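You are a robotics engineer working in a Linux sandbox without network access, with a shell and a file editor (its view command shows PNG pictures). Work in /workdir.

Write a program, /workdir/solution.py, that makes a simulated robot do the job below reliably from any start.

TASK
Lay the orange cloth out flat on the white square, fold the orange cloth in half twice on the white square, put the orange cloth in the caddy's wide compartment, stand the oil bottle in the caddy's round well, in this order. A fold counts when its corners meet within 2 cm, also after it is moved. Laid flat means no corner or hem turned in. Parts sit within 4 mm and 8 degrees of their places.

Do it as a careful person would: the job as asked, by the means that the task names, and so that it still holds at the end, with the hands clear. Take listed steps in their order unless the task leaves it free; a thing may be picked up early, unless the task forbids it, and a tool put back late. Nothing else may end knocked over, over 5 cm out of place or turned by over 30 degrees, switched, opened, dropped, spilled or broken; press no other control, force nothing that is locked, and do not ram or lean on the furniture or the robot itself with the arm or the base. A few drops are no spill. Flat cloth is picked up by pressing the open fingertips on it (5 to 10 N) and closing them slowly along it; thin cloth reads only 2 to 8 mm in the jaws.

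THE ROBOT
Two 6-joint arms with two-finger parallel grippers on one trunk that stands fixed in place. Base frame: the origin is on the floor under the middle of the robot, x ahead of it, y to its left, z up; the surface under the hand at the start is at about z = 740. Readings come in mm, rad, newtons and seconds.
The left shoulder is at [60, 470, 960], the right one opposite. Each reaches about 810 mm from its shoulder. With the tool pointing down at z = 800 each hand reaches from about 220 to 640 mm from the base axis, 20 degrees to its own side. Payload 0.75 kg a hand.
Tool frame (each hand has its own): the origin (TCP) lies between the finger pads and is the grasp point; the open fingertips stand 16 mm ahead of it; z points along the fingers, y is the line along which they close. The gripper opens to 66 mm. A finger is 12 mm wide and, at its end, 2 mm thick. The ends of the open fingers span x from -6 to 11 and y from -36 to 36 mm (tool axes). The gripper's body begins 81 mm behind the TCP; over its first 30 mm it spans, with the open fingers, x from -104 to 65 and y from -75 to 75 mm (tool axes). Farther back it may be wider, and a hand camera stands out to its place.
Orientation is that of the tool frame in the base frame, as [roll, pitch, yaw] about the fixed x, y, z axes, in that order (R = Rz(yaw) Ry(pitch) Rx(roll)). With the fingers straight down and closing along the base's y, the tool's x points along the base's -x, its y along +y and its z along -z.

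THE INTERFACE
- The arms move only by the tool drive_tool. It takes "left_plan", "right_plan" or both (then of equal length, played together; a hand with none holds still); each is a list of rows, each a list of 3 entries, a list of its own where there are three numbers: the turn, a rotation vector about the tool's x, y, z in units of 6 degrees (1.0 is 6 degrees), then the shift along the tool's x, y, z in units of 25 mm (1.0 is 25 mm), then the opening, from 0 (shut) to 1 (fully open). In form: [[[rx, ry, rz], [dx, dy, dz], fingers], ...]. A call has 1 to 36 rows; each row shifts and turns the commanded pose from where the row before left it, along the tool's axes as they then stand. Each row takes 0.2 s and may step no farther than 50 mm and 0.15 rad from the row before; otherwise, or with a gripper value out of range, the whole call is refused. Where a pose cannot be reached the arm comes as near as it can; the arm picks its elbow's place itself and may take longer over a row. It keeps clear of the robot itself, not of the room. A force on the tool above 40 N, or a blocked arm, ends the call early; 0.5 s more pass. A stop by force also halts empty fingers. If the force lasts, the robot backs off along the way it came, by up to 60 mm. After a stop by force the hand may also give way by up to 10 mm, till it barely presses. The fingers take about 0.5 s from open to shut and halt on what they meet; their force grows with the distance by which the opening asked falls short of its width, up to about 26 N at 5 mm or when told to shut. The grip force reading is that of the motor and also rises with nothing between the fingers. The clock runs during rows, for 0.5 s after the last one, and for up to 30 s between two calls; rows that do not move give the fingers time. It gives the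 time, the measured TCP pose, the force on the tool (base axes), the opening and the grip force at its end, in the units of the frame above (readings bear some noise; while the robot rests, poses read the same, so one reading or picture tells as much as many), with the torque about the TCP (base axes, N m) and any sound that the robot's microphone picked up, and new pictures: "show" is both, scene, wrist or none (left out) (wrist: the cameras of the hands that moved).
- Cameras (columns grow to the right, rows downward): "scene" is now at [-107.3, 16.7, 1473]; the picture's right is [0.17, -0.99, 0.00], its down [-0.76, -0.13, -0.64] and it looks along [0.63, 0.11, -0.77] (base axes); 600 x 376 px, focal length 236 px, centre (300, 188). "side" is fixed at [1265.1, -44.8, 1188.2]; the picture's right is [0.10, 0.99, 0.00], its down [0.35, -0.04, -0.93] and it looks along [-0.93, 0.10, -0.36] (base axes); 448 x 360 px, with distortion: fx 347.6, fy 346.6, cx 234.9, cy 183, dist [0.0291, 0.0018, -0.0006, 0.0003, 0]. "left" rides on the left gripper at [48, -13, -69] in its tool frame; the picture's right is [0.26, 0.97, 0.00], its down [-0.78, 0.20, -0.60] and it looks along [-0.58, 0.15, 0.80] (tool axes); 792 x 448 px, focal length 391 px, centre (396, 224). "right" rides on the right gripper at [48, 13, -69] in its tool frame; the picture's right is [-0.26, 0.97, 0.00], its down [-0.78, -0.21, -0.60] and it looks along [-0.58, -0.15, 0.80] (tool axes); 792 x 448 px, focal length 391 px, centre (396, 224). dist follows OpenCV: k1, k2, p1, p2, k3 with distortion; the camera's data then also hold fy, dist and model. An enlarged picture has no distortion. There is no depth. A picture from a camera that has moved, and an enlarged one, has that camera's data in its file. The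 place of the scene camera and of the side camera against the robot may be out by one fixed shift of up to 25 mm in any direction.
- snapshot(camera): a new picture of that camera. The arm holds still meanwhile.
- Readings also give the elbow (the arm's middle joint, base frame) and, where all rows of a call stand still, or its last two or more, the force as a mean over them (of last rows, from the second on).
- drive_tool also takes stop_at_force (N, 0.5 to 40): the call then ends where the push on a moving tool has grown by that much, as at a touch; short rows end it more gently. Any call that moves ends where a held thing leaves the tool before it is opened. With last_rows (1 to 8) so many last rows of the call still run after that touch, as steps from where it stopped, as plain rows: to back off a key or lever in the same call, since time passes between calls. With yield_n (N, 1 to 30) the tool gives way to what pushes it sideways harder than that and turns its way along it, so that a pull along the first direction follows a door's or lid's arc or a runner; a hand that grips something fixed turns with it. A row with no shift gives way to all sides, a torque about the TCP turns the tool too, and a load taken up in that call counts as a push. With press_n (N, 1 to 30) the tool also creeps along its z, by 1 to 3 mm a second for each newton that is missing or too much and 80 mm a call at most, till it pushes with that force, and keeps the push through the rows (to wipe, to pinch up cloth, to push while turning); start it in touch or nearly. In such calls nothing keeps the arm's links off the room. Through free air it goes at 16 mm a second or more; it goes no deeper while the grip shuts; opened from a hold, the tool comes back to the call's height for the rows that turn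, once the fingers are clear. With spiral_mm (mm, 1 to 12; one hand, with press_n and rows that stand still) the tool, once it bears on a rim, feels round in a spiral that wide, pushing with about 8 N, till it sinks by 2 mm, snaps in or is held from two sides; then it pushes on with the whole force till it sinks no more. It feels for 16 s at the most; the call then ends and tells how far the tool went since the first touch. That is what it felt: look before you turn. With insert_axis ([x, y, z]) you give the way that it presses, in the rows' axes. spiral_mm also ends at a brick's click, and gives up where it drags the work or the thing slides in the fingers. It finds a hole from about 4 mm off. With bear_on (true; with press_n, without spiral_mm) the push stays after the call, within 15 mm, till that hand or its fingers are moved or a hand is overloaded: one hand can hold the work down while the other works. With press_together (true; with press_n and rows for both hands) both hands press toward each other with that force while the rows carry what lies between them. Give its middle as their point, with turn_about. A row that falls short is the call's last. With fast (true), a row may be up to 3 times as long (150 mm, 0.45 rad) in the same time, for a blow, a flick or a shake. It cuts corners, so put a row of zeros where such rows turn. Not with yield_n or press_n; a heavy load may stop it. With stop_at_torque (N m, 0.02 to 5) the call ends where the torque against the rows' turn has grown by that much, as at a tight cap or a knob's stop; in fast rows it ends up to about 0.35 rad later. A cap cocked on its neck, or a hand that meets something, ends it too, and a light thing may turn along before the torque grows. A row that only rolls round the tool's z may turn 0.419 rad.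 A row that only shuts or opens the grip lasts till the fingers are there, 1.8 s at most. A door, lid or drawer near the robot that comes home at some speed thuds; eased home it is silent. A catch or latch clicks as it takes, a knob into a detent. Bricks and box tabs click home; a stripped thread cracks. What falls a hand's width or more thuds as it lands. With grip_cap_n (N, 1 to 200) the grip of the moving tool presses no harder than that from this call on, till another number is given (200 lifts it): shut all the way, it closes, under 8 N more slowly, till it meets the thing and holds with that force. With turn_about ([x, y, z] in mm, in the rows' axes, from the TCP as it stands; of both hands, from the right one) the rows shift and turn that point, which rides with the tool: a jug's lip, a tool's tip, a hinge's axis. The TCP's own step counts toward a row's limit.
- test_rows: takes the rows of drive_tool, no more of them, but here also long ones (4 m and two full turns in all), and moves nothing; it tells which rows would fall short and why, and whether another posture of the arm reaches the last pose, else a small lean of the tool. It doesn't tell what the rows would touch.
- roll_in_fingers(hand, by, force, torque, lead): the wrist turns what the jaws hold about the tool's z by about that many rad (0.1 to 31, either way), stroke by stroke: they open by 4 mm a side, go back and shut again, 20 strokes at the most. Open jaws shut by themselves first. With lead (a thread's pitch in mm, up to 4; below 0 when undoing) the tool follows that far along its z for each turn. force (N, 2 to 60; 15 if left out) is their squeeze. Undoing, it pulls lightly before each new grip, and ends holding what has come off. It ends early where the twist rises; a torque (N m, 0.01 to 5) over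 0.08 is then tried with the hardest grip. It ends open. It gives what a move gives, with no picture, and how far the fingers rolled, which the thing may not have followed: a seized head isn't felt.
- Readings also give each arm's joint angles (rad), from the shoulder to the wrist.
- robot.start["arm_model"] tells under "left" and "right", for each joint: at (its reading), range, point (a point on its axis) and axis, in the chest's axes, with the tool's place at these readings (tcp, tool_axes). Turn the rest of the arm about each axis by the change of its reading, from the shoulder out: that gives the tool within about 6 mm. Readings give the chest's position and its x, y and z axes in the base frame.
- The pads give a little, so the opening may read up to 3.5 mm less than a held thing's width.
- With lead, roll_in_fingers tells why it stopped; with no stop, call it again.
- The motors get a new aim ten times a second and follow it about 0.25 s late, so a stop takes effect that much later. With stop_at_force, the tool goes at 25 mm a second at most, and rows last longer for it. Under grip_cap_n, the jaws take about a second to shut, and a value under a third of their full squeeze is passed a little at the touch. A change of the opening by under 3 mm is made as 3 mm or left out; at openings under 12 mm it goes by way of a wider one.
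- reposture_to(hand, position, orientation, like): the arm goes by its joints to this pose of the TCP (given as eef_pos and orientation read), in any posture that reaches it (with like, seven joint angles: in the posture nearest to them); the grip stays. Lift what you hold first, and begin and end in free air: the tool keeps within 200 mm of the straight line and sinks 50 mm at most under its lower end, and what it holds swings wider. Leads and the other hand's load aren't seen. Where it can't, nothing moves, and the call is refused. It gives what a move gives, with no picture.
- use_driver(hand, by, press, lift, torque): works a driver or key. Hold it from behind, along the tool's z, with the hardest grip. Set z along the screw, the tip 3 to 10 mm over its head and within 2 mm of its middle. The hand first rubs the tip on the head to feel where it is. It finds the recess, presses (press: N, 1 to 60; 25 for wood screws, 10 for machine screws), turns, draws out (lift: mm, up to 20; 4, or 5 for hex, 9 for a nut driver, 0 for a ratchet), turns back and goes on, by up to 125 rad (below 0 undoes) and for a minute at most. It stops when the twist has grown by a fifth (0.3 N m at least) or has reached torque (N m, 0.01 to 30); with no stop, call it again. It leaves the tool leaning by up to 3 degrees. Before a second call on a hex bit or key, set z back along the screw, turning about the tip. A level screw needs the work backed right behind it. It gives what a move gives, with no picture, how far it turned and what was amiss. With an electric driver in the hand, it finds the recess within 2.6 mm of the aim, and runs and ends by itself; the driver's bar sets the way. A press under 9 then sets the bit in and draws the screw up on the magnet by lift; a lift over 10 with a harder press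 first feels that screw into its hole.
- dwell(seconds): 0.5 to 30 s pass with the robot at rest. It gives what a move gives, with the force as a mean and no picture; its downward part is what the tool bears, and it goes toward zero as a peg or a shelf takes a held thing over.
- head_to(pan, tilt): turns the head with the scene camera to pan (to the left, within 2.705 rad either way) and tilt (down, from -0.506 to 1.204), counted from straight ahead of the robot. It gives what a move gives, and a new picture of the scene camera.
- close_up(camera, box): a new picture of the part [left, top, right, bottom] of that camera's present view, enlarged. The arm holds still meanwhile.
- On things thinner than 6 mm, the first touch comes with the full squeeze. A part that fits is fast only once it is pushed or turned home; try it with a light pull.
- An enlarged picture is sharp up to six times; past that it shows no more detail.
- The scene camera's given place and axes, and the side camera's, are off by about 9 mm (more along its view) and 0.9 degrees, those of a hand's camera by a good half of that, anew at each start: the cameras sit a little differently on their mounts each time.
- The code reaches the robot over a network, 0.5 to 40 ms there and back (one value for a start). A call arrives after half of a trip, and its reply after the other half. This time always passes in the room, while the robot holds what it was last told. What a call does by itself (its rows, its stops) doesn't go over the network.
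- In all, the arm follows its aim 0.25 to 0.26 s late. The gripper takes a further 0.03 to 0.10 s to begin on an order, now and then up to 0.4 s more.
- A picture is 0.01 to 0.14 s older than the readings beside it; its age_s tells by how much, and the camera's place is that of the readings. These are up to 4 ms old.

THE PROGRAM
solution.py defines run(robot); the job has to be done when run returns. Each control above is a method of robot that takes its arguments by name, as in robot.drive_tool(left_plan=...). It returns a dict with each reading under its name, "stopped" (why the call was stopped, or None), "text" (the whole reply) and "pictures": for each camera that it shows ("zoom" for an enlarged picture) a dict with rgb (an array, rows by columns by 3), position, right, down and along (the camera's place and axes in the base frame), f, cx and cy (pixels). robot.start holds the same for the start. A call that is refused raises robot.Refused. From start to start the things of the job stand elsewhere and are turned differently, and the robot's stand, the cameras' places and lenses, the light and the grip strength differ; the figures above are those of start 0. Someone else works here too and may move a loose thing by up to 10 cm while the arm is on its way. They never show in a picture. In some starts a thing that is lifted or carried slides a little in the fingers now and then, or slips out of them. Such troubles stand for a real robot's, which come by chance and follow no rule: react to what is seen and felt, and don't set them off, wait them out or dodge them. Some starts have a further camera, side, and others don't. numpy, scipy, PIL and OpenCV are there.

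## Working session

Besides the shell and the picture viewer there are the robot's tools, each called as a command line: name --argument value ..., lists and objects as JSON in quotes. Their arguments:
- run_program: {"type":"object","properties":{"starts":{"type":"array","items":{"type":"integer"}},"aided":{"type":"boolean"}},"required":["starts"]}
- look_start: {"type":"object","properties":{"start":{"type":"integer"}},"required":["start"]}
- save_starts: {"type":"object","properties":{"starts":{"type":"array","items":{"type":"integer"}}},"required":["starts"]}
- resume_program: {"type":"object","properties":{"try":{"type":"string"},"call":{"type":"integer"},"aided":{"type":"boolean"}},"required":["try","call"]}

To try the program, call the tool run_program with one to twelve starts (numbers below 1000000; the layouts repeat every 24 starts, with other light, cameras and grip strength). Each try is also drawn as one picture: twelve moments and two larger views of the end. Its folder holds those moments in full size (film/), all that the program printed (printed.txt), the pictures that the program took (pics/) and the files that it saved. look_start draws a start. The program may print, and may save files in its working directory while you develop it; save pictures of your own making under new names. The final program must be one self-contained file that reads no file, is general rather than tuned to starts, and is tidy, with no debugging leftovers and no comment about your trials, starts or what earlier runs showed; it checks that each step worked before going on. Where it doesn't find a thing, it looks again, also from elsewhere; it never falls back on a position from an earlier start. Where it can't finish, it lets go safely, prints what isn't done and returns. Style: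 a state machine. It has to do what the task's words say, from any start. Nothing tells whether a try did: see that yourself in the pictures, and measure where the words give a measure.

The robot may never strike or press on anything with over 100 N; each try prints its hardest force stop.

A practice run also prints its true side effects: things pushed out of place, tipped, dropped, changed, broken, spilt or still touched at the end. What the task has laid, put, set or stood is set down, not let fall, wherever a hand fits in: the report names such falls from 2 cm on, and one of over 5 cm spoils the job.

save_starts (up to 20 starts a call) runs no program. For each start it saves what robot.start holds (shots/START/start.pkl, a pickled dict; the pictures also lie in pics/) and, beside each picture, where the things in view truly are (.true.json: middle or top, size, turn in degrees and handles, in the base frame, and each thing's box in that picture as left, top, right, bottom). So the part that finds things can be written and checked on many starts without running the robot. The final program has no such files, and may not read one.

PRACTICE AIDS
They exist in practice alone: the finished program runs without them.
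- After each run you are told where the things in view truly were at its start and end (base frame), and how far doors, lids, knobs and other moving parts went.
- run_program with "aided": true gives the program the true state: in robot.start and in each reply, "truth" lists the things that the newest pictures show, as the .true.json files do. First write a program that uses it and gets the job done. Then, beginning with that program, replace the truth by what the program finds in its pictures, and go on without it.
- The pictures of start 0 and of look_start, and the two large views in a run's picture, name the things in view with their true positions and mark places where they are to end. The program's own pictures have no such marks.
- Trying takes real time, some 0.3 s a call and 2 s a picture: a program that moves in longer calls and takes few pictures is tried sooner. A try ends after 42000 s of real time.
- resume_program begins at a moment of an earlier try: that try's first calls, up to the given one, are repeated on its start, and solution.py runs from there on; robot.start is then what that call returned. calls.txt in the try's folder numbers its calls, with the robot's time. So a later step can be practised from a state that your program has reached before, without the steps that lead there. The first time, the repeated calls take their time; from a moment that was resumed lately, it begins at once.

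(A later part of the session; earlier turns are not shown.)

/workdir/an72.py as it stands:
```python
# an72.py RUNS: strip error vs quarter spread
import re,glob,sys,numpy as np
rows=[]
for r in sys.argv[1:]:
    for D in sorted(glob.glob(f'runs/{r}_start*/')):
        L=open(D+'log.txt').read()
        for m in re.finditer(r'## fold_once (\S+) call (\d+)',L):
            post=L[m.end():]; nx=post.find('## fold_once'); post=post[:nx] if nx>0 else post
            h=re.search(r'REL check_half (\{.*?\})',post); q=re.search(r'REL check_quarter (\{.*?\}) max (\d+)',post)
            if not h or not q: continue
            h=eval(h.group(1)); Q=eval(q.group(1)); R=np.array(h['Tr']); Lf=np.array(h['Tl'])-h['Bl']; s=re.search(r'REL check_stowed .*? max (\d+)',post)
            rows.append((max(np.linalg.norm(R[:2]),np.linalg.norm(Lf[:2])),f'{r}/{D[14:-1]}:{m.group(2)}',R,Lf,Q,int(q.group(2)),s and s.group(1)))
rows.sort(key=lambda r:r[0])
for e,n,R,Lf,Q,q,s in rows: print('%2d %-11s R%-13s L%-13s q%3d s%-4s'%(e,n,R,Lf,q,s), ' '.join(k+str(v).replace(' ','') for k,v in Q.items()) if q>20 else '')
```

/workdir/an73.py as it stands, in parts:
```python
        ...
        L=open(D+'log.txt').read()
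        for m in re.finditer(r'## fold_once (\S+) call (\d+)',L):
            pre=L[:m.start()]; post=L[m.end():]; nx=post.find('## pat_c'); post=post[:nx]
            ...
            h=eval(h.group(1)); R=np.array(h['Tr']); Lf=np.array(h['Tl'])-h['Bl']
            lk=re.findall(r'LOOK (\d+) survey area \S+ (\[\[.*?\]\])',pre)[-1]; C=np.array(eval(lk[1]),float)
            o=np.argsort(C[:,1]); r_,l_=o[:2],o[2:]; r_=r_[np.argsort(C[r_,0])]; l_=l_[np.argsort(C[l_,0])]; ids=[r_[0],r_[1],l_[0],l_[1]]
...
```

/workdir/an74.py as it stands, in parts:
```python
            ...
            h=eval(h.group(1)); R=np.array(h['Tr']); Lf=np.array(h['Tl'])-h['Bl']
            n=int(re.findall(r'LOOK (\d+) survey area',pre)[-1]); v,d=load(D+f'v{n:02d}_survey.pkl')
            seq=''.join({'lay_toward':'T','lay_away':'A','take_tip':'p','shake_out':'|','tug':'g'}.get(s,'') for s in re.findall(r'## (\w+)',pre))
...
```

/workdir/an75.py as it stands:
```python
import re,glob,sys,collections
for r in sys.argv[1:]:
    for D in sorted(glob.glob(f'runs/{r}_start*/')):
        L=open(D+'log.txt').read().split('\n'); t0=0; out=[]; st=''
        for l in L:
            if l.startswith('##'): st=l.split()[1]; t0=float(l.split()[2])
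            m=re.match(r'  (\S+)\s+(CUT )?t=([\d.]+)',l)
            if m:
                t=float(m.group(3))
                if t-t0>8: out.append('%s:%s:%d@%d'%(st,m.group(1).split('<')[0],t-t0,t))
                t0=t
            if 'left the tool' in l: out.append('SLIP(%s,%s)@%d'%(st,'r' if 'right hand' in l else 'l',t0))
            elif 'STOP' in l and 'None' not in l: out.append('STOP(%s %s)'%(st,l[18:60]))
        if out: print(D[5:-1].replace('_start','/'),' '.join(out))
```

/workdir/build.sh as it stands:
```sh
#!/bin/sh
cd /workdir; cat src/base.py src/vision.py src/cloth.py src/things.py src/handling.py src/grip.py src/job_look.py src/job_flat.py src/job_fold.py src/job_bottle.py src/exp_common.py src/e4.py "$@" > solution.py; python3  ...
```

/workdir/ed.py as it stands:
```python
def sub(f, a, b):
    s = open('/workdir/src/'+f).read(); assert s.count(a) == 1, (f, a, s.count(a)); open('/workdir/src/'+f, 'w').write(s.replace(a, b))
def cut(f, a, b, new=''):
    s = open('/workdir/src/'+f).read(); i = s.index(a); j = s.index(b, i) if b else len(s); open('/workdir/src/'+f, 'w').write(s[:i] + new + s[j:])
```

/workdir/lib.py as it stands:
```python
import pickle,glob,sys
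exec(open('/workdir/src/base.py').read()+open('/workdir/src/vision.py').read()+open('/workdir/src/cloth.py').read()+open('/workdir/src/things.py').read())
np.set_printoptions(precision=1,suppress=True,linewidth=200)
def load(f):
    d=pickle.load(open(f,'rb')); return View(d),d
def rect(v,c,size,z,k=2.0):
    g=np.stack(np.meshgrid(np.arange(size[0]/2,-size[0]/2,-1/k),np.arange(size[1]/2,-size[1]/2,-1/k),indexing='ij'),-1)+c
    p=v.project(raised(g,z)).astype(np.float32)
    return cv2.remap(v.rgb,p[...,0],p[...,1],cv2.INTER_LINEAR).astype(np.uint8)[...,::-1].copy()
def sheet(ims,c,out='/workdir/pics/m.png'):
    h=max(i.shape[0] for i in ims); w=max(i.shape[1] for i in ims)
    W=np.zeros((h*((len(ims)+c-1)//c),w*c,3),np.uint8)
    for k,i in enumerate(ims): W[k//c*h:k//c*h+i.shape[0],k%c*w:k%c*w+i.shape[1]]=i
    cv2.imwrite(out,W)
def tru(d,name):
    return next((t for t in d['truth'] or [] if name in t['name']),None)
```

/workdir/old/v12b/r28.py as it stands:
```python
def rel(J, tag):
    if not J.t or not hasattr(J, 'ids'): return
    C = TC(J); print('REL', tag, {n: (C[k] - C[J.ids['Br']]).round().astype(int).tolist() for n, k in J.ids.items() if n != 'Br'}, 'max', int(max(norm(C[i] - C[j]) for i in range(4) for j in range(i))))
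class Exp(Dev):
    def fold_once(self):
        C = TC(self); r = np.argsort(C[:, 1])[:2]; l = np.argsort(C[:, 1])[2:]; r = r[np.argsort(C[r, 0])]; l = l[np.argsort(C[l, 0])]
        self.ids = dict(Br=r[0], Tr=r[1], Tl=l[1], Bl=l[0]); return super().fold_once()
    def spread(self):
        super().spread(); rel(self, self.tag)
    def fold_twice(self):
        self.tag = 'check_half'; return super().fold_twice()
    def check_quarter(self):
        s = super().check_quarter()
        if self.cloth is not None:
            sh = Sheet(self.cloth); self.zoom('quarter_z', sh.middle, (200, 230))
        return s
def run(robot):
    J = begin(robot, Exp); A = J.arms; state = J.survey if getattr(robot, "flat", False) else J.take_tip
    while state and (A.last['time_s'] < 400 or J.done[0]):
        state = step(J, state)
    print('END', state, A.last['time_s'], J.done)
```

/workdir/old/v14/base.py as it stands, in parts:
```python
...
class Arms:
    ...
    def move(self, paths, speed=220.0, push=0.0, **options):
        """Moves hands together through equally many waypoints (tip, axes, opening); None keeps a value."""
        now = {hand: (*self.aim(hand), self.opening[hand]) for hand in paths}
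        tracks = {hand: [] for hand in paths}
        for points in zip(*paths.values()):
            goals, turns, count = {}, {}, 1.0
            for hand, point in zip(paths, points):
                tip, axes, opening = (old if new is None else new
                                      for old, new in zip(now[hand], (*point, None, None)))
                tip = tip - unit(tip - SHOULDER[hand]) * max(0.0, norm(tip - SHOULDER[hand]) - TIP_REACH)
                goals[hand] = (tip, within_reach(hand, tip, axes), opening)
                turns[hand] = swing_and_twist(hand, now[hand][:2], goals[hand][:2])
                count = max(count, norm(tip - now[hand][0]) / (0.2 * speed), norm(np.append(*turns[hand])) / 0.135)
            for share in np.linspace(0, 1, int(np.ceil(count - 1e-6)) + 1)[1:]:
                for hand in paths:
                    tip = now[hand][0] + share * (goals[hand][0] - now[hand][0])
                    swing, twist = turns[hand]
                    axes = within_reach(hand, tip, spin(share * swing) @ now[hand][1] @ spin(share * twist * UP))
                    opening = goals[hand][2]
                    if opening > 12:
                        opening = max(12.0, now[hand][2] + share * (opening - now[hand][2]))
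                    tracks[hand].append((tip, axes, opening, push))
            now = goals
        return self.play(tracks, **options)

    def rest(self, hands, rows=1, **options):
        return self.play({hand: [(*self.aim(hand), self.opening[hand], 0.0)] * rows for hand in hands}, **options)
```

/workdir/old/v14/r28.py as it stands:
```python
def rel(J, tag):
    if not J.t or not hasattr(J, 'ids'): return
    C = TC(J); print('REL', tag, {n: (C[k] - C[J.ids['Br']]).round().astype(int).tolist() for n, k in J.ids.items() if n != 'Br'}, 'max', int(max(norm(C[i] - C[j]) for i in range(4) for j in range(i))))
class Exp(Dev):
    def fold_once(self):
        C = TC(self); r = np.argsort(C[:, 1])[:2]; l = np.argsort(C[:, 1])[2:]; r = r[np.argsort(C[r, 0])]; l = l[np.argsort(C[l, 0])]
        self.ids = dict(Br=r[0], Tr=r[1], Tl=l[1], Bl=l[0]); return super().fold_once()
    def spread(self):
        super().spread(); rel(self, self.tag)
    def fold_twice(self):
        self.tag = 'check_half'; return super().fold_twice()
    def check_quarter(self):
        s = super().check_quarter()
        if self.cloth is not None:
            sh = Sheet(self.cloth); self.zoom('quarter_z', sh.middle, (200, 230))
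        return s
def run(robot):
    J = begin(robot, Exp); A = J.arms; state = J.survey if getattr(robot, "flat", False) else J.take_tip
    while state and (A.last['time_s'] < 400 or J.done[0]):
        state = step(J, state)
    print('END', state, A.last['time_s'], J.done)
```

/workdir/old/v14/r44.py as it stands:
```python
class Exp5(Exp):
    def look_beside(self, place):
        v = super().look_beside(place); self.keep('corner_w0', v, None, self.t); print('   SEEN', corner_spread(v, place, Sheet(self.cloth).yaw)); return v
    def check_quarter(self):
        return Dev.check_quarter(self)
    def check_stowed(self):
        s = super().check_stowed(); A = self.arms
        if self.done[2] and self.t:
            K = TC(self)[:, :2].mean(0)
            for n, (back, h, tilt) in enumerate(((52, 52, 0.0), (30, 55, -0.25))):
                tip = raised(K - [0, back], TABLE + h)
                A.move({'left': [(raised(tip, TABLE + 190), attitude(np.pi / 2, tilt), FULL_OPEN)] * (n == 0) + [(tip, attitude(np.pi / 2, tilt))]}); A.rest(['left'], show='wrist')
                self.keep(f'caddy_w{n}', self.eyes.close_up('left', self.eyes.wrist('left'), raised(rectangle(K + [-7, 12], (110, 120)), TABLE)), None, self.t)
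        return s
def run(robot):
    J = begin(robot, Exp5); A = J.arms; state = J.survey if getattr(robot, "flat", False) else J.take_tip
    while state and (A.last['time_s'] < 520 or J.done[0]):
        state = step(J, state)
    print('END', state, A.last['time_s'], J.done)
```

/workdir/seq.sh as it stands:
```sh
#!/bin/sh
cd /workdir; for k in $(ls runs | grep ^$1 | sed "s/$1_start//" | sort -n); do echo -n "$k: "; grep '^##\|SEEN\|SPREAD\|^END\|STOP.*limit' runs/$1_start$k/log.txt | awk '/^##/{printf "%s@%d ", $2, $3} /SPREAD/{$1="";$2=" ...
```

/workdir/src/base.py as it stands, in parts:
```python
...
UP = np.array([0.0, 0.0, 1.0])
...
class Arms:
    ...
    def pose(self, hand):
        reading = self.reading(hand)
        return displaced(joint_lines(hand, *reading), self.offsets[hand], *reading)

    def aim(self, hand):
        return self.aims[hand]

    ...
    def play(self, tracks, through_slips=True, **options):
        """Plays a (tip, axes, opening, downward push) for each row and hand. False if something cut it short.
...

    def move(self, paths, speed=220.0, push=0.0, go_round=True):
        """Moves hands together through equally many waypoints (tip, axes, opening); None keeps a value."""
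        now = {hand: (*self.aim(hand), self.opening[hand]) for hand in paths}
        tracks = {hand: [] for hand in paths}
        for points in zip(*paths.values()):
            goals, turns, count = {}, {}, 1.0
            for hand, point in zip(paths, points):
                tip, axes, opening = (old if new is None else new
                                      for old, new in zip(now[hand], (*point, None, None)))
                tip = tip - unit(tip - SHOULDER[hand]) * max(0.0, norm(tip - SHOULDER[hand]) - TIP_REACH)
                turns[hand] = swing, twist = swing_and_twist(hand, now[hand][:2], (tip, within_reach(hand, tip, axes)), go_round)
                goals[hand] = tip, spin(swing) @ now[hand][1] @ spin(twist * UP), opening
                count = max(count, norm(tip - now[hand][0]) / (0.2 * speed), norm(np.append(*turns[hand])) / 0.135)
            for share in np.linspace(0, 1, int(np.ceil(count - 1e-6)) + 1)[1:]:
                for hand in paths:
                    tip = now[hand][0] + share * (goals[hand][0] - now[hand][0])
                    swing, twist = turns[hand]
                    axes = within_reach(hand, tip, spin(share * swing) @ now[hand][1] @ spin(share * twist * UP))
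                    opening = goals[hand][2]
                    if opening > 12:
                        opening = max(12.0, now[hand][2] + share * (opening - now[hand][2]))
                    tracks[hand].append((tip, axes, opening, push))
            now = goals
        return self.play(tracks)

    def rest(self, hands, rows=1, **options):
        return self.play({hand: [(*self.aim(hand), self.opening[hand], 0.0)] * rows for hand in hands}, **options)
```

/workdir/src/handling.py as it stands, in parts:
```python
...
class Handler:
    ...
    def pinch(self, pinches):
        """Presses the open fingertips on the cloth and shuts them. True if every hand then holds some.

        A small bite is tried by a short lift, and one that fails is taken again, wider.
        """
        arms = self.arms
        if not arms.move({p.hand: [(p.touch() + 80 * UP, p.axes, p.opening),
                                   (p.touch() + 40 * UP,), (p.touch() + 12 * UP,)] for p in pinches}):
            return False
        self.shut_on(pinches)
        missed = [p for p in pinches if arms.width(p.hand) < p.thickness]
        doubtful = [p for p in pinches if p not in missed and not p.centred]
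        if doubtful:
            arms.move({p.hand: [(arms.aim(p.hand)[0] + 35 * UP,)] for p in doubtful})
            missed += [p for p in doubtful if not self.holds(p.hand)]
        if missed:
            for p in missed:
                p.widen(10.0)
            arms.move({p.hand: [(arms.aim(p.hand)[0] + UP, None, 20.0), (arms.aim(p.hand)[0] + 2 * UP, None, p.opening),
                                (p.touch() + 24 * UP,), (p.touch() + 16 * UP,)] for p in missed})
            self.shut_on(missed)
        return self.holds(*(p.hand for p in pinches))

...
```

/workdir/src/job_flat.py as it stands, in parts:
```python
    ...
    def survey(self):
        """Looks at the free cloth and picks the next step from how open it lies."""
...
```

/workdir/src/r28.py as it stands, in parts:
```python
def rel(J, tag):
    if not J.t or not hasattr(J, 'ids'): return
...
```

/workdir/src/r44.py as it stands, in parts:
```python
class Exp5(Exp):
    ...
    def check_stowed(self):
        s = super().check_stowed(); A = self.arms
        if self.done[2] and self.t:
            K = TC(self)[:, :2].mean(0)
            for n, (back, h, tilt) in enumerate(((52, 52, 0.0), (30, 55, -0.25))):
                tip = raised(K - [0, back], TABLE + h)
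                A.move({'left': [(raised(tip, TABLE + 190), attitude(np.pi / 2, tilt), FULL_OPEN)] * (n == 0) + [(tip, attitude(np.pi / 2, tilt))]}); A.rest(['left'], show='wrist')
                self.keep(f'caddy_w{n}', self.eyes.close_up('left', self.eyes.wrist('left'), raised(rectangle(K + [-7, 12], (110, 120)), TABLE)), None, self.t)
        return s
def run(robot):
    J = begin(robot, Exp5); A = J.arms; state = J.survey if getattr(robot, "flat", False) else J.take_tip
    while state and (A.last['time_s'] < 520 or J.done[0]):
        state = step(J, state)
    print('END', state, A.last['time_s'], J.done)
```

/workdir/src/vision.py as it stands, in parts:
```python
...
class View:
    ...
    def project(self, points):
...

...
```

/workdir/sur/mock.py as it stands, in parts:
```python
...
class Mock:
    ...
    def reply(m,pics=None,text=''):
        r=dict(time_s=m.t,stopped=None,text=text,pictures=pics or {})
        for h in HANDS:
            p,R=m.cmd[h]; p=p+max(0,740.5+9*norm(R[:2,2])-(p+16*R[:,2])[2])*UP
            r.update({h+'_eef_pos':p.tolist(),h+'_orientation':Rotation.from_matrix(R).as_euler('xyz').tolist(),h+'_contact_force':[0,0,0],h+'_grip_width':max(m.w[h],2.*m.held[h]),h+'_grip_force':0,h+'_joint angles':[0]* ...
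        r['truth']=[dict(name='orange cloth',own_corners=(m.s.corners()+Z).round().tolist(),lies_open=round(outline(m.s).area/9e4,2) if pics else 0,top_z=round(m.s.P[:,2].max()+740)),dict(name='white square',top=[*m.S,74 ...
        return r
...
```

```bash
cd /workdir; cat > /tmp/e.py <<'E'
from ed import *
sub('base.py','push=0.0, go_round=True):','push=0.0, go_round=True, **options):')
sub('base.py','        return self.play(tracks)\n\n    def rest','        return self.play(tracks, **options)\n\n    def rest')
sub('handling.py','[(arms.aim(p.hand)[0] + 35 * UP,)] for p in doubtful','[(arms.pose(p.hand)[0] + 35 * UP,)] for p in doubtful')
E
python3 /tmp/e.py; cat > an78.py <<'E'
# caddy wrist views
from lib import *
ims=[]
for f in sorted(glob.glob('runs/062_start*/v*_caddy_w*.pkl')):
    v,d=load(f); im=np.ascontiguousarray(v.rgb.astype(np.uint8)[...,::-1])
    for c in d['truth']['own_corners']: cv2.circle(im,tuple(v.project(np.array(c)+np.r_[d['dS'],0]).astype(int)),3,(0,0,255),-1)
    im=cv2.resize(im,None,fx=.6,fy=.6,interpolation=cv2.INTER_AREA); cv2.putText(im,f[14:16]+f[-7:-4],(2,14),0,.5,(255,0,0),1); ims.append(im)
sheet(ims,4)
E
python3 an78.py; ./build.sh src/r28.py src/r44.py; (timeout 250 python3 sur/mock.py 3 2>&1 | tail -3); grep -c . sur/out3/log.txt; grep '^##' sur/out3/log.txt | tr '\n' ' ' | cut -c1-600
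```

```text
258
## find_square 0 call 2 ## take_tip 1.9 call 4 ## take_tail 17.599999999999977 call 14 ## drop_anchor 17.599999999999977 call 16 ## take_tip 19.49999999999997 call 17 ## take_tail 36.49999999999999 call 28 ## take_apex 52.30000000000016 call 39 ## drop_anchor 54.20000000000018 call 42 ## take_tip 56.1000000000002 call 43 ## take_tail 74.3000000000004 call 54 ## drop_anchor 74.3000000000004 call 56 ## take_tip 76.20000000000041 call 57 ## take_tail 93.4000000000006 call 68 ## take_apex 109.20000000000077 call 79 ## lay_toward 117.70000000000086 call 86 ## survey 127.70000000000097 call 91 ## ta
```

View /workdir/pics/m.png

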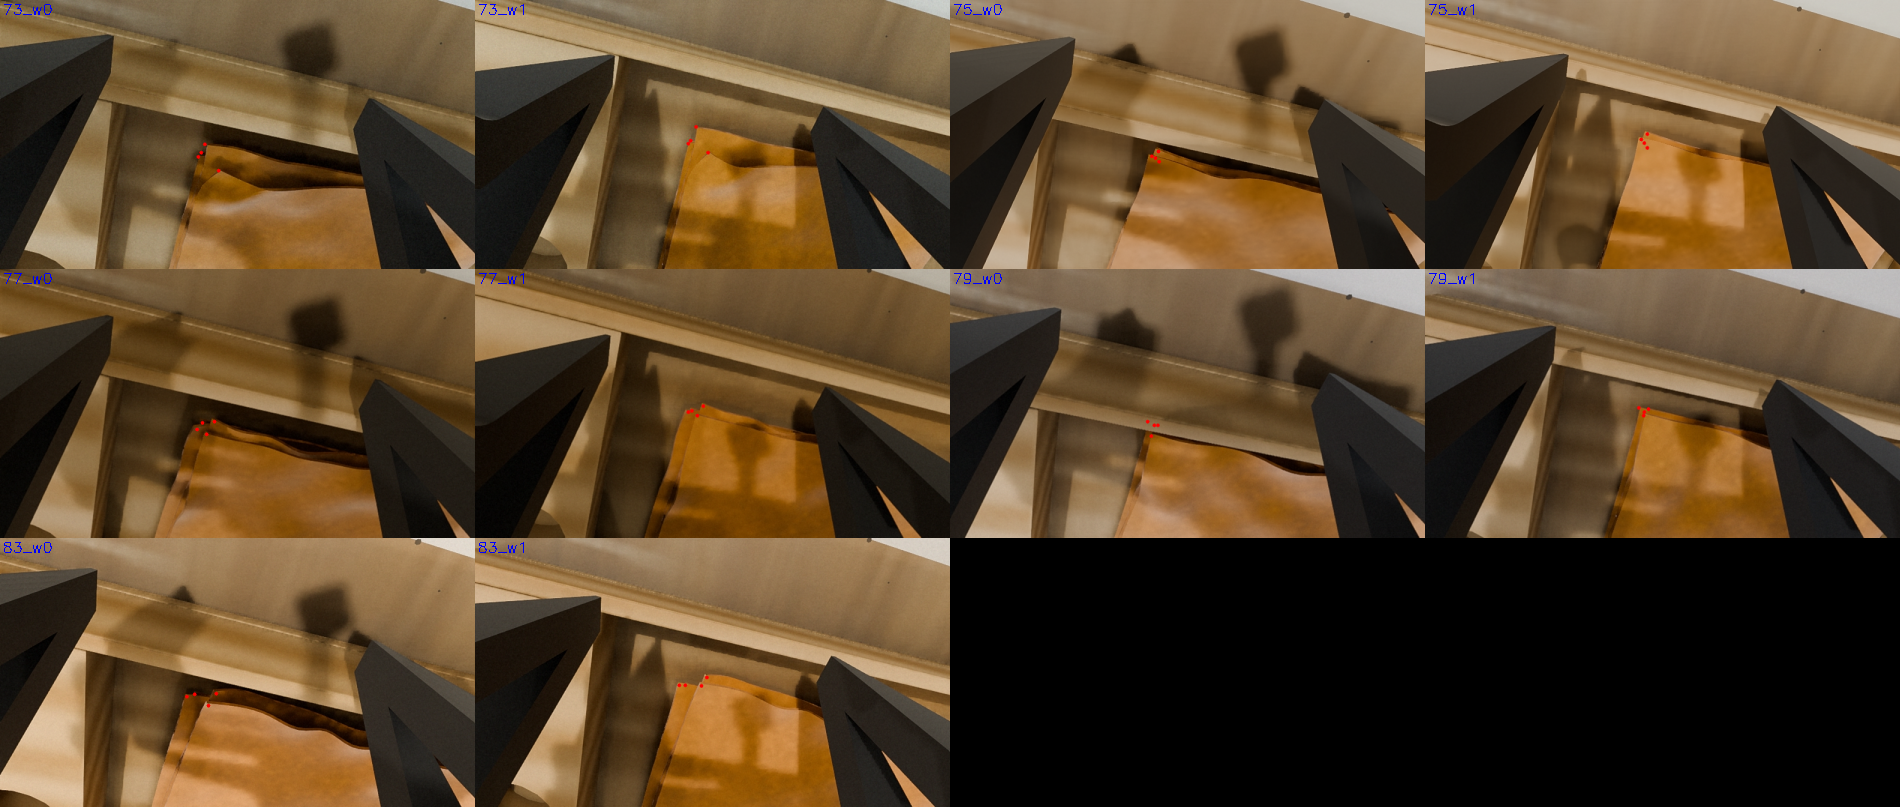

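```bash
cd /workdir; sed -i 's/< 520 or/< 440 or/' src/r44.py; sed -i 's/((52, 52, 0.0), (30, 55, -0.25))/((46, 55, -0.08),)/' src/r44.py; ./build.sh src/r28.py src/r44.py
```

```text
(no output)
```

run_program --starts '[72,73,74,75,76,77,78,79,80,81,82,83]' --aided true

```text
start 72: the program ran to its end; ended at 262 s after 167 calls; force stops 0; side effects: none; picture: runs/063_start72/film.png
truly, at the start (base frame, mm): orange cloth middle [434.0, -340.0, 761.0], its own corners [[487.0, -353.0, 741.0], [456.0, -250.0, 741.0], [454.0, -362.0, 773.0], [384.0, -446.0, 742.0]], 22% lying open; white square top [450.0, 60.0, 740.0], turned -90.0 degrees; caddy's wide compartment top [425.0, 390.0, 746.0], turned -90.0 degrees; brown oil bottle middle [402.0, 564.0, 797.0], turned -81.0 degrees; wooden care caddy middle [450.0, 390.0, 760.0], turned -90.0 degrees
truly, at the end (base frame, mm): orange cloth middle [420.0, 395.0, 750.0], its own corners [[495.0, 325.0, 747.0], [490.0, 327.0, 755.0], [489.0, 319.0, 755.0], [498.0, 325.0, 749.0]], 26% lying open; white square top [450.0, 60.0, 740.0], turned -90.0 degrees; caddy's wide compartment top [425.0, 390.0, 746.0], turned -90.0 degrees; brown oil bottle middle [553.0, 390.0, 803.0], turned -106.0 degrees; wooden care caddy middle [450.0, 390.0, 760.0], turned -90.0 degrees

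start 73: the program ran to its end; ended at 295 s after 182 calls; force stops 0; side effects: none; picture: runs/063_start73/film.png
truly, at the start (base frame, mm): orange cloth middle [444.0, -402.0, 762.0], its own corners [[485.0, -389.0, 741.0], [419.0, -309.0, 741.0], [492.0, -358.0, 742.0], [392.0, -520.0, 743.0]], 21% lying open; white square top [500.0, 10.0, 740.0], turned -90.0 degrees; caddy's wide compartment top [475.0, 340.0, 746.0], turned -90.0 degrees; brown oil bottle middle [453.0, 483.0, 797.0], turned -90.0 degrees; wooden care caddy middle [500.0, 340.0, 760.0], turned -90.0 degrees
truly, at the end (base frame, mm): orange cloth middle [464.0, 333.0, 750.0], its own corners [[532.0, 253.0, 755.0], [531.0, 252.0, 750.0], [531.0, 260.0, 749.0], [529.0, 259.0, 747.0]], 26% lying open; white square top [500.0, 10.0, 740.0], turned -90.0 degrees; caddy's wide compartment top [475.0, 340.0, 746.0], turned -90.0 degrees; brown oil bottle middle [603.0, 340.0, 803.0], turned -105.0 degrees

start 74: the program ran to its end; ended at 330 s after 210 calls; force stops 0; side effects: none; picture: runs/063_start74/film.png
truly, at the start (base frame, mm): orange cloth middle [557.0, -337.0, 762.0], its own corners [[597.0, -345.0, 741.0], [550.0, -238.0, 741.0], [620.0, -320.0, 768.0], [531.0, -443.0, 741.0]], 19% lying open; white square top [550.0, 60.0, 740.0], turned -90.0 degrees; caddy's wide compartment top [525.0, 390.0, 746.0], turned -90.0 degrees; brown oil bottle middle [515.0, 556.0, 797.0], turned -88.0 degrees; wooden care caddy middle [550.0, 390.0, 760.0], turned -90.0 degrees
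truly, at the end (base frame, mm): orange cloth middle [520.0, 393.0, 750.0], its own corners [[577.0, 308.0, 747.0], [584.0, 311.0, 751.0], [582.0, 309.0, 753.0], [593.0, 328.0, 752.0]], 26% lying open; white square top [550.0, 60.0, 740.0], turned -90.0 degrees; caddy's wide compartment top [525.0, 390.0, 746.0], turned -90.0 degrees; brown oil bottle middle [651.0, 390.0, 803.0], turned -109.0 degrees

start 75: the program ran to its end; ended at 315 s after 194 calls; force stops 0; side effects: none; picture: runs/063_start75/film.png
truly, at the start (base frame, mm): orange cloth middle [542.0, -361.0, 761.0], its own corners [[589.0, -368.0, 741.0], [554.0, -260.0, 742.0], [608.0, -356.0, 768.0], [467.0, -448.0, 741.0]], 19% lying open; white square top [500.0, 10.0, 740.0], turned -90.0 degrees; caddy's wide compartment top [475.0, 340.0, 746.0], turned -90.0 degrees; brown oil bottle middle [486.0, 499.0, 797.0], turned -95.0 degrees; wooden care caddy middle [500.0, 340.0, 760.0], turned -90.0 degrees
truly, at the end (base frame, mm): orange cloth middle [470.0, 347.0, 750.0], its own corners [[547.0, 275.0, 755.0], [541.0, 277.0, 753.0], [545.0, 278.0, 747.0], [545.0, 280.0, 762.0]], 27% lying open; white square top [500.0, 10.0, 740.0], turned -90.0 degrees; caddy's wide compartment top [475.0, 340.0, 746.0], turned -90.0 degrees; brown oil bottle middle [602.0, 341.0, 803.0], turned -114.0 degrees

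start 76: the program ran to its end; ended at 286 s after 182 calls; force stops 0; side effects: none; picture: runs/063_start76/film.png
truly, at the start (base frame, mm): orange cloth middle [479.0, -332.0, 763.0], its own corners [[532.0, -323.0, 741.0], [464.0, -260.0, 741.0], [529.0, -320.0, 780.0], [444.0, -459.0, 741.0]], 20% lying open; white square top [450.0, 10.0, 740.0], turned -90.0 degrees; caddy's wide compartment top [425.0, 340.0, 746.0], turned -90.0 degrees; brown oil bottle middle [432.0, 479.0, 797.0], turned -87.0 degrees; wooden care caddy middle [450.0, 340.0, 760.0], turned -90.0 degrees
truly, at the end (base frame, mm): orange cloth middle [420.0, 354.0, 750.0], its own corners [[494.0, 285.0, 747.0], [491.0, 281.0, 752.0], [494.0, 278.0, 750.0], [497.0, 285.0, 749.0]], 27% lying open; white square top [450.0, 10.0, 740.0], turned -90.0 degrees; caddy's wide compartment top [425.0, 340.0, 746.0], turned -90.0 degrees; brown oil bottle middle [552.0, 341.0, 803.0], turned -103.0 degrees; wooden care caddy middle [450.0, 340.0, 760.0], turned -90.0 degrees

start 77: the program ran to its end; ended at 304 s after 197 calls; force stops 0; side effects: none; picture: runs/063_start77/film.png
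truly, at the start (base frame, mm): orange cloth middle [518.0, -290.0, 761.0], its own corners [[554.0, -300.0, 741.0], [523.0, -195.0, 744.0], [572.0, -290.0, 769.0], [472.0, -413.0, 741.0]], 21% lying open; white square top [500.0, 110.0, 740.0], turned -90.0 degrees; caddy's wide compartment top [475.0, 440.0, 746.0], turned -90.0 degrees; brown oil bottle middle [514.0, 602.0, 797.0], turned -68.0 degrees; wooden care caddy middle [500.0, 440.0, 760.0], turned -90.0 degrees
truly, at the end (base frame, mm): orange cloth middle [473.0, 447.0, 750.0], its own corners [[550.0, 378.0, 750.0], [545.0, 377.0, 758.0], [546.0, 377.0, 756.0], [551.0, 377.0, 752.0]], 27% lying open; white square top [500.0, 110.0, 740.0], turned -90.0 degrees; caddy's wide compartment top [476.0, 440.0, 746.0], turned -90.0 degrees; brown oil bottle middle [603.0, 439.0, 803.0], turned -88.0 degrees; wooden care caddy middle [501.0, 440.0, 760.0], turned -90.0 degrees

start 78: the program ran to its end; ended at 224 s after 146 calls; force stops 0; side effects: none; picture: runs/063_start78/film.png
truly, at the start (base frame, mm): orange cloth middle [511.0, -379.0, 759.0], its own corners [[560.0, -370.0, 741.0], [484.0, -304.0, 741.0], [477.0, -313.0, 806.0], [458.0, -516.0, 741.0]], 25% lying open; white square top [500.0, 10.0, 740.0], turned -90.0 degrees; caddy's wide compartment top [475.0, 340.0, 746.0], turned -90.0 degrees; brown oil bottle middle [506.0, 508.0, 797.0], turned -90.0 degrees; wooden care caddy middle [500.0, 340.0, 760.0], turned -90.0 degrees
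truly, at the end (base frame, mm): orange cloth middle [471.0, 342.0, 749.0], its own corners [[540.0, 267.0, 753.0], [537.0, 262.0, 751.0], [541.0, 264.0, 748.0], [539.0, 265.0, 747.0]], 27% lying open; white square top [500.0, 10.0, 740.0], turned -90.0 degrees; caddy's wide compartment top [475.0, 340.0, 746.0], turned -90.0 degrees; brown oil bottle middle [603.0, 339.0, 803.0], turned -108.0 degrees

start 79: the program ran to its end; ended at 428 s after 273 calls; force stops 0; side effects: none; picture: runs/063_start79/film.png
truly, at the start (base frame, mm): orange cloth middle [457.0, -335.0, 760.0], its own corners [[511.0, -348.0, 741.0], [453.0, -252.0, 742.0], [395.0, -275.0, 799.0], [393.0, -444.0, 741.0]], 25% lying open; white square top [450.0, 60.0, 740.0], turned -90.0 degrees; caddy's wide compartment top [425.0, 390.0, 746.0], turned -90.0 degrees; brown oil bottle middle [419.0, 572.0, 797.0], turned -117.0 degrees; wooden care caddy middle [450.0, 390.0, 760.0], turned -90.0 degrees
truly, at the end (base frame, mm): orange cloth middle [421.0, 400.0, 751.0], its own corners [[500.0, 334.0, 749.0], [497.0, 335.0, 747.0], [486.0, 330.0, 750.0], [489.0, 348.0, 758.0]], 27% lying open; white square top [450.0, 60.0, 740.0], turned -90.0 degrees; caddy's wide compartment top [425.0, 390.0, 746.0], turned -90.0 degrees; brown oil bottle middle [551.0, 391.0, 803.0], turned -143.0 degrees; wooden care caddy middle [450.0, 390.0, 760.0], turned -90.0 degrees

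start 80: the program ran to its end; ended at 441 s after 286 calls; force stops 0; side effects: none; picture: runs/063_start80/film.png
truly, at the start (base frame, mm): orange cloth middle [425.0, -413.0, 761.0], its own corners [[472.0, -408.0, 741.0], [423.0, -323.0, 741.0], [482.0, -367.0, 764.0], [349.0, -493.0, 742.0]], 20% lying open; white square top [400.0, 10.0, 740.0], turned -90.0 degrees; caddy's wide compartment top [375.0, 340.0, 746.0], turned -90.0 degrees; brown oil bottle middle [348.0, 506.0, 797.0], turned -120.0 degrees; wooden care caddy middle [400.0, 340.0, 760.0], turned -90.0 degrees
truly, at the end (base frame, mm): orange cloth middle [427.0, -4.0, 742.0], its own corners [[579.0, -147.0, 744.0], [576.0, 143.0, 741.0], [266.0, 135.0, 742.0], [273.0, -147.0, 751.0]], 96% lying open; white square top [400.0, 10.0, 740.0], turned -90.0 degrees; caddy's wide compartment top [375.0, 340.0, 746.0], turned -90.0 degrees; brown oil bottle middle [348.0, 506.0, 797.0], turned -120.0 degrees; wooden care caddy middle [400.0, 340.0, 760.0], turned -90.0 degrees

start 81: the program ran to its end; ended at 321 s after 207 calls; force stops 0; side effects: none; picture: runs/063_start81/film.png
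truly, at the start (base frame, mm): orange cloth middle [476.0, -311.0, 761.0], its own corners [[512.0, -328.0, 741.0], [482.0, -206.0, 742.0], [535.0, -262.0, 770.0], [392.0, -409.0, 741.0]], 21% lying open; white square top [550.0, 60.0, 740.0], turned -90.0 degrees; caddy's wide compartment top [525.0, 390.0, 746.0], turned -90.0 degrees; brown oil bottle middle [563.0, 564.0, 797.0], turned -68.0 degrees
truly, at the end (base frame, mm): orange cloth middle [523.0, 400.0, 750.0], its own corners [[595.0, 330.0, 747.0], [595.0, 329.0, 749.0], [589.0, 316.0, 750.0], [588.0, 322.0, 752.0]], 27% lying open; white square top [550.0, 60.0, 740.0], turned -90.0 degrees; caddy's wide compartment top [526.0, 390.0, 746.0], turned -90.0 degrees; brown oil bottle middle [653.0, 389.0, 803.0], turned -86.0 degrees

start 82: the program ran to its end; ended at 343 s after 221 calls; force stops 0; side effects: none; picture: runs/063_start82/film.png
truly, at the start (base frame, mm): orange cloth middle [535.0, -362.0, 762.0], its own corners [[576.0, -358.0, 741.0], [517.0, -273.0, 741.0], [608.0, -326.0, 783.0], [471.0, -487.0, 741.0]], 22% lying open; white square top [600.0, 10.0, 740.0], turned -90.0 degrees; caddy's wide compartment top [575.0, 340.0, 746.0], turned -90.0 degrees; brown oil bottle middle [597.0, 520.0, 797.0], turned -93.0 degrees; wooden care caddy middle [600.0, 340.0, 760.0], turned -90.0 degrees
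truly, at the end (base frame, mm): orange cloth middle [572.0, 347.0, 750.0], its own corners [[636.0, 263.0, 747.0], [638.0, 266.0, 748.0], [636.0, 267.0, 758.0], [643.0, 281.0, 759.0]], 26% lying open; white square top [600.0, 10.0, 740.0], turned -90.0 degrees; caddy's wide compartment top [577.0, 340.0, 746.0], turned -90.0 degrees; brown oil bottle middle [704.0, 340.0, 803.0], turned -110.0 degrees

start 83: the program ran to its end; ended at 277 s after 172 calls; force stops 0; side effects: none; picture: runs/063_start83/film.png
truly, at the start (base frame, mm): orange cloth middle [501.0, -407.0, 759.0], its own corners [[553.0, -402.0, 741.0], [499.0, -300.0, 741.0], [449.0, -411.0, 776.0], [480.0, -518.0, 741.0]], 26% lying open; white square top [500.0, -90.0, 740.0], turned -90.0 degrees; caddy's wide compartment top [475.0, 240.0, 746.0], turned -90.0 degrees; brown oil bottle middle [464.0, 424.0, 797.0], turned -123.0 degrees; wooden care caddy middle [500.0, 240.0, 760.0], turned -90.0 degrees
truly, at the end (base frame, mm): orange cloth middle [469.0, 245.0, 749.0], its own corners [[536.0, 168.0, 747.0], [536.0, 168.0, 749.0], [533.0, 163.0, 750.0], [533.0, 167.0, 755.0]], 26% lying open; white square top [500.0, -90.0, 740.0], turned -90.0 degrees; caddy's wide compartment top [476.0, 243.0, 746.0], turned -89.0 degrees; brown oil bottle middle [604.0, 246.0, 803.0], turned -139.0 degrees
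```

```bash
cd /workdir; ./seq.sh 063 | grep '^[0-9][0-9]:' | sed 's/ bottle@.*//' | cut -c1-700; python3 an75.py 063 | sed 's/fold_twice:fan:[0-9]*@[0-9]*//g'; python3 an72.py 063
```

```text
72: tip@19 t drop_anchor@38 tip@40 t apex@75 TOW smooth@101 hem@120 AWAY smooth@141 fold_once@149 fold_twice@166 [3,8,283,285,290,292] pat_corner@177 quarter@192 [4,9,11,11,13,15] check@192 SEEN25 spine@199 stow_cloth@209 stowed@218 [3,8,9,10,11,12] [3,8,9,10,11,12]
73: tip@20 t apex@55 TOW hem@86 AWAY smooth@109 smooth@126 hem@138 AWAY smooth@162 fold_once@180 fold_twice@197 [7,22,297,299,312,314] pat_corner@208 quarter@223 [6,10,11,21,29,30] check@223 SEEN8 spine@230 stow_cloth@240 stowed@249 [3,5,7,8,9,10] [3,5,7,8,9,10]
74: tip@18 t apex@53 TOW hem@78 AWAY smooth@101 smooth@120 hem@132 AWAY smooth@152 tug@162 fold_once@170 fold_twice@187 [8,16,307,313,316,322] pat_corner@200 quarter@215 [6,7,9,10,15,16] check@215 SEEN20 spine@222 quarter@234 [7,7,9,10,16,17] check@237 SEEN21 spine@244 quarter@255 [7,7,9,10,16,18] check@259 SEEN21 spine@266 stow_cloth@276 stowed@285 [3,7,8,19,21,26] [3,7,8,19,21,26]
75: tip@19 t drop_anchor@42 tip@45 t apex@80 TOW hem@104 AWAY smooth@128 smooth@147 hem@160 AWAY smooth@189 fold_once@198 fold_twice@215 [10,15,286,290,295,299] pat_corner@227 quarter@242 [4,10,11,12,13,14] check@242 SEEN24 spine@249 stow_cloth@259 stowed@268 [6,6,9,9,10,15] [6,6,9,9,10,15]
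76: tip@19 t drop_anchor@38 tip@40 t apex@76 TOW smooth@100 hem@119 AWAY smooth@141 fold_once@149 fold_twice@167 [4,9,295,295,297,297] pat_corner@179 quarter@194 [4,5,7,8,9,11] check@194 SEEN10 spine@201 quarter@212 [5,5,7,8,10,11] check@216 SEEN11 spine@223 stow_cloth@233 stowed@242 [3,4,7,7,7,7] [3,4,7,7,7,7]
77: tip@19 t drop_anchor@42 tip@44 t drop_anchor@66 tip@68 t apex@107 TOW smooth@131 tug@150 hem@159 AWAY smooth@181 fold_once@191 fold_twice@208 [6,6,291,293,294,296] pat_corner@220 quarter@235 [2,3,6,6,7,8] check@235 SEEN14 spine@242 stow_cloth@252 stowed@262 [2,3,7,7,8,9] [2,3,7,7,8,9]
78: tip@20 t apex@55 TOW smooth@82 tug@101 fold_once@111 fold_twice@128 [5,23,299,300,314,315] pat_corner@140 quarter@154 [5,7,9,21,21,22] check@154 SEEN11 spine@161 stow_cloth@171 stowed@180 [2,5,5,6,6,6] [2,5,5,6,6,6]
79: tip@20 tip@34 t apex@69 TOW smooth@94 tug@112 fold_once@121 fold_twice@137 [8,11,306,309,314,317] pat_corner@150 quarter@164 [7,7,9,20,21,25] check@164 SEEN31 shake_out@171 t apex@205 TOW hem@229 TOW smooth@250 smooth@268 hem@277 AWAY smooth@298 fold_once@316 fold_twice@333 [4,18,306,310,311,315] pat_corner@345 quarter@360 [4,16,18,19,21,27] check@360 SEEN21 spine@366 stow_cloth@376 stowed@385 [3,13,14,19,19,20] [3,13,14,19,19,20]
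80: tip@19 t drop_anchor@40 tip@42 t drop_anchor@60 tip@62 t apex@97 TOW smooth@122 tug@131 hem@140 AWAY smooth@160 fold_once@169 fold_twice@186 [26,33,308,311,317,323] pat_corner@198 quarter@213 [7,20,29,30,31,32] check@213 SEEN35 shake_out@220 t apex@254 TOW smooth@278 tug@287 fold_once@296 fold_twice@313 [13,24,272,284,285,297] pat_corner@324 quarter@339 [5,6,10,15,17,18] check@339 SEEN29 shake_out@346 t drop_anchor@363 tip@365 t apex@400 TOW smooth@424 END
81: tip@19 t apex@55 TOW tip@80 fetch@83 tip@95 t apex@133 TOW smooth@157 tug@175 fold_once@185 fold_twice@201 [4,6,310,312,314,316] pat_corner@213 quarter@229 [3,9,10,10,19,19] check@229 SEEN19 spine@236 quarter@247 [2,9,9,10,18,19] check@251 SEEN19 spine@257 stow_cloth@267 stowed@276 [2,7,10,11,14,15] [2,7,10,11,14,15]
82: tip@18 t drop_anchor@38 tip@40 t apex@75 TOW smooth@102 hem@120 AWAY smooth@142 tug@151 fold_once@161 fold_twice@178 [4,4,311,313,314,316] pat_corner@190 quarter@204 [3,11,11,12,13,14] check@204 SEEN24 spine@211 quarter@223 [3,11,11,12,13,14] check@227 SEEN23 spine@233 quarter@245 [2,12,12,12,13,14] check@249 SEEN24 spine@256 quarter@268 [2,11,11,12,13,13] check@271 SEEN24 spine@278 stow_cloth@288 stowed@297 [3,10,11,15,19,22] [3,10,11,15,19,22]
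83: tip@20 t apex@60 TOW smooth@84 hem@102 AWAY smooth@127 fold_once@137 fold_twice@153 [1,13,313,314,315,316] pat_corner@165 quarter@179 [2,8,8,9,9,10] check@179 SEEN14 spine@186 quarter@199 [3,7,7,8,10,10] check@203 SEEN14 spine@210 stow_cloth@220 stowed@229 [2,5,6,7,7,8] [2,5,6,7,7,8]
063/72 
063/73 SLIP(take_apex,l)@63 
063/74 
063/75 SLIP(take_hem,l)@168 
063/76 
063/77 
063/78 
063/79  
063/80  
063/81 SLIP(lay_toward,r)@65  pat_corner:stroke:8@222
063/82 
063/83 
 4 063/81:123  R[4 2 5]       L[2 4 2]       q 19 s15   
 4 063/82:109  R[3 3 1]       L[ 4 -2  2]    q 14 s22   
 4 063/83:89   R[1 1 1]       L[ 4 -2 13]    q 10 s8    
 5 063/77:127  R[3 2 5]       L[ 4 -3  4]    q  8 s9    
 8 063/72:98   R[3 2 0]       L[4 7 1]       q 15 s12   
 8 063/79:84   R[4 3 7]       L[2 8 8]       q 25 sNone Tr[3,2,6] Tl[-9,-20,0] Bl[-1,-3,9]
 9 063/75:124  R[ 0  9 12]    L[4 4 9]       q 14 s15   
 9 063/76:98   R[4 2 0]       L[9 0 2]       q 11 s7    
14 063/74:112  R[11  9  8]    L[2 6 6]       q 16 s26   
18 063/79:203  R[ 2 -4  1]    L[18 -5  1]    q 27 s20   Tr[1,-4,2] Tl[-10,10,8] Bl[-14,-16,0]
21 063/73:113  R[ 16 -15   2] L[ 6 -2  3]    q 30 s10   Tr[13,-17,0] Tl[11,-27,2] Bl[15,-26,7]
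23 063/78:76   R[ 18 -15   0] L[ 5 -1  3]    q 22 s6    Tr[17,-15,0] Tl[9,-19,2] Bl[15,-15,5]
24 063/80:199  R[ 3 13 -2]    L[21 12  1]    q 18 sNone 
31 063/80:117  R[31 -7  9]    L[ 23 -12   3] q 32 sNone Tr[30,-11,7] Tl[3,-20,0] Bl[30,-4,5]
```

```bash
cd /workdir; python3 - <<'E'
from lib import *
import re
ims=[]
for k in (73,74,75,78,79,80):
    D=f'runs/063_start{k}/'; L=open(D+'log.txt').read(); L=L[:L.find('## fold_once')]
    ns=[int(n) for n in re.findall(r'LOOK (\d+) survey',L)][1:]
    ns=ns[:1]+ns[1:][-5:]
    for n in ns+[None]*(6-len(ns)):
        if n is None: ims.append(np.zeros((10,10,3),np.uint8)); continue
        v,d=load(D+f'v{n:02d}_survey.pkl'); C=np.array(d['truth']['own_corners'])+np.r_[d['dS'],0]; c=C[:,:2].mean(0)
        im=rect(v,c,(380,380),741,.8); nxt=re.search(r'LOOK %d survey.*?## (\w+)'%n,L+'## fold',re.S).group(1)
        for p in C:
            u=(int((190-(p[1]-c[1]))*.8),int((190-(p[0]-c[0]))*.8)); cv2.circle(im,u,2,(0,0,255),-1); cv2.putText(im,str(int(p[2]-741)),(u[0]+4,u[1]+12),0,.4,(255,0,0),1)
        cv2.putText(im,f'{k}:{n} {nxt}',(90,150),0,.5,(255,0,0),1); ims.append(im)
sheet(ims,6)
E
```

```text
(no output)
```

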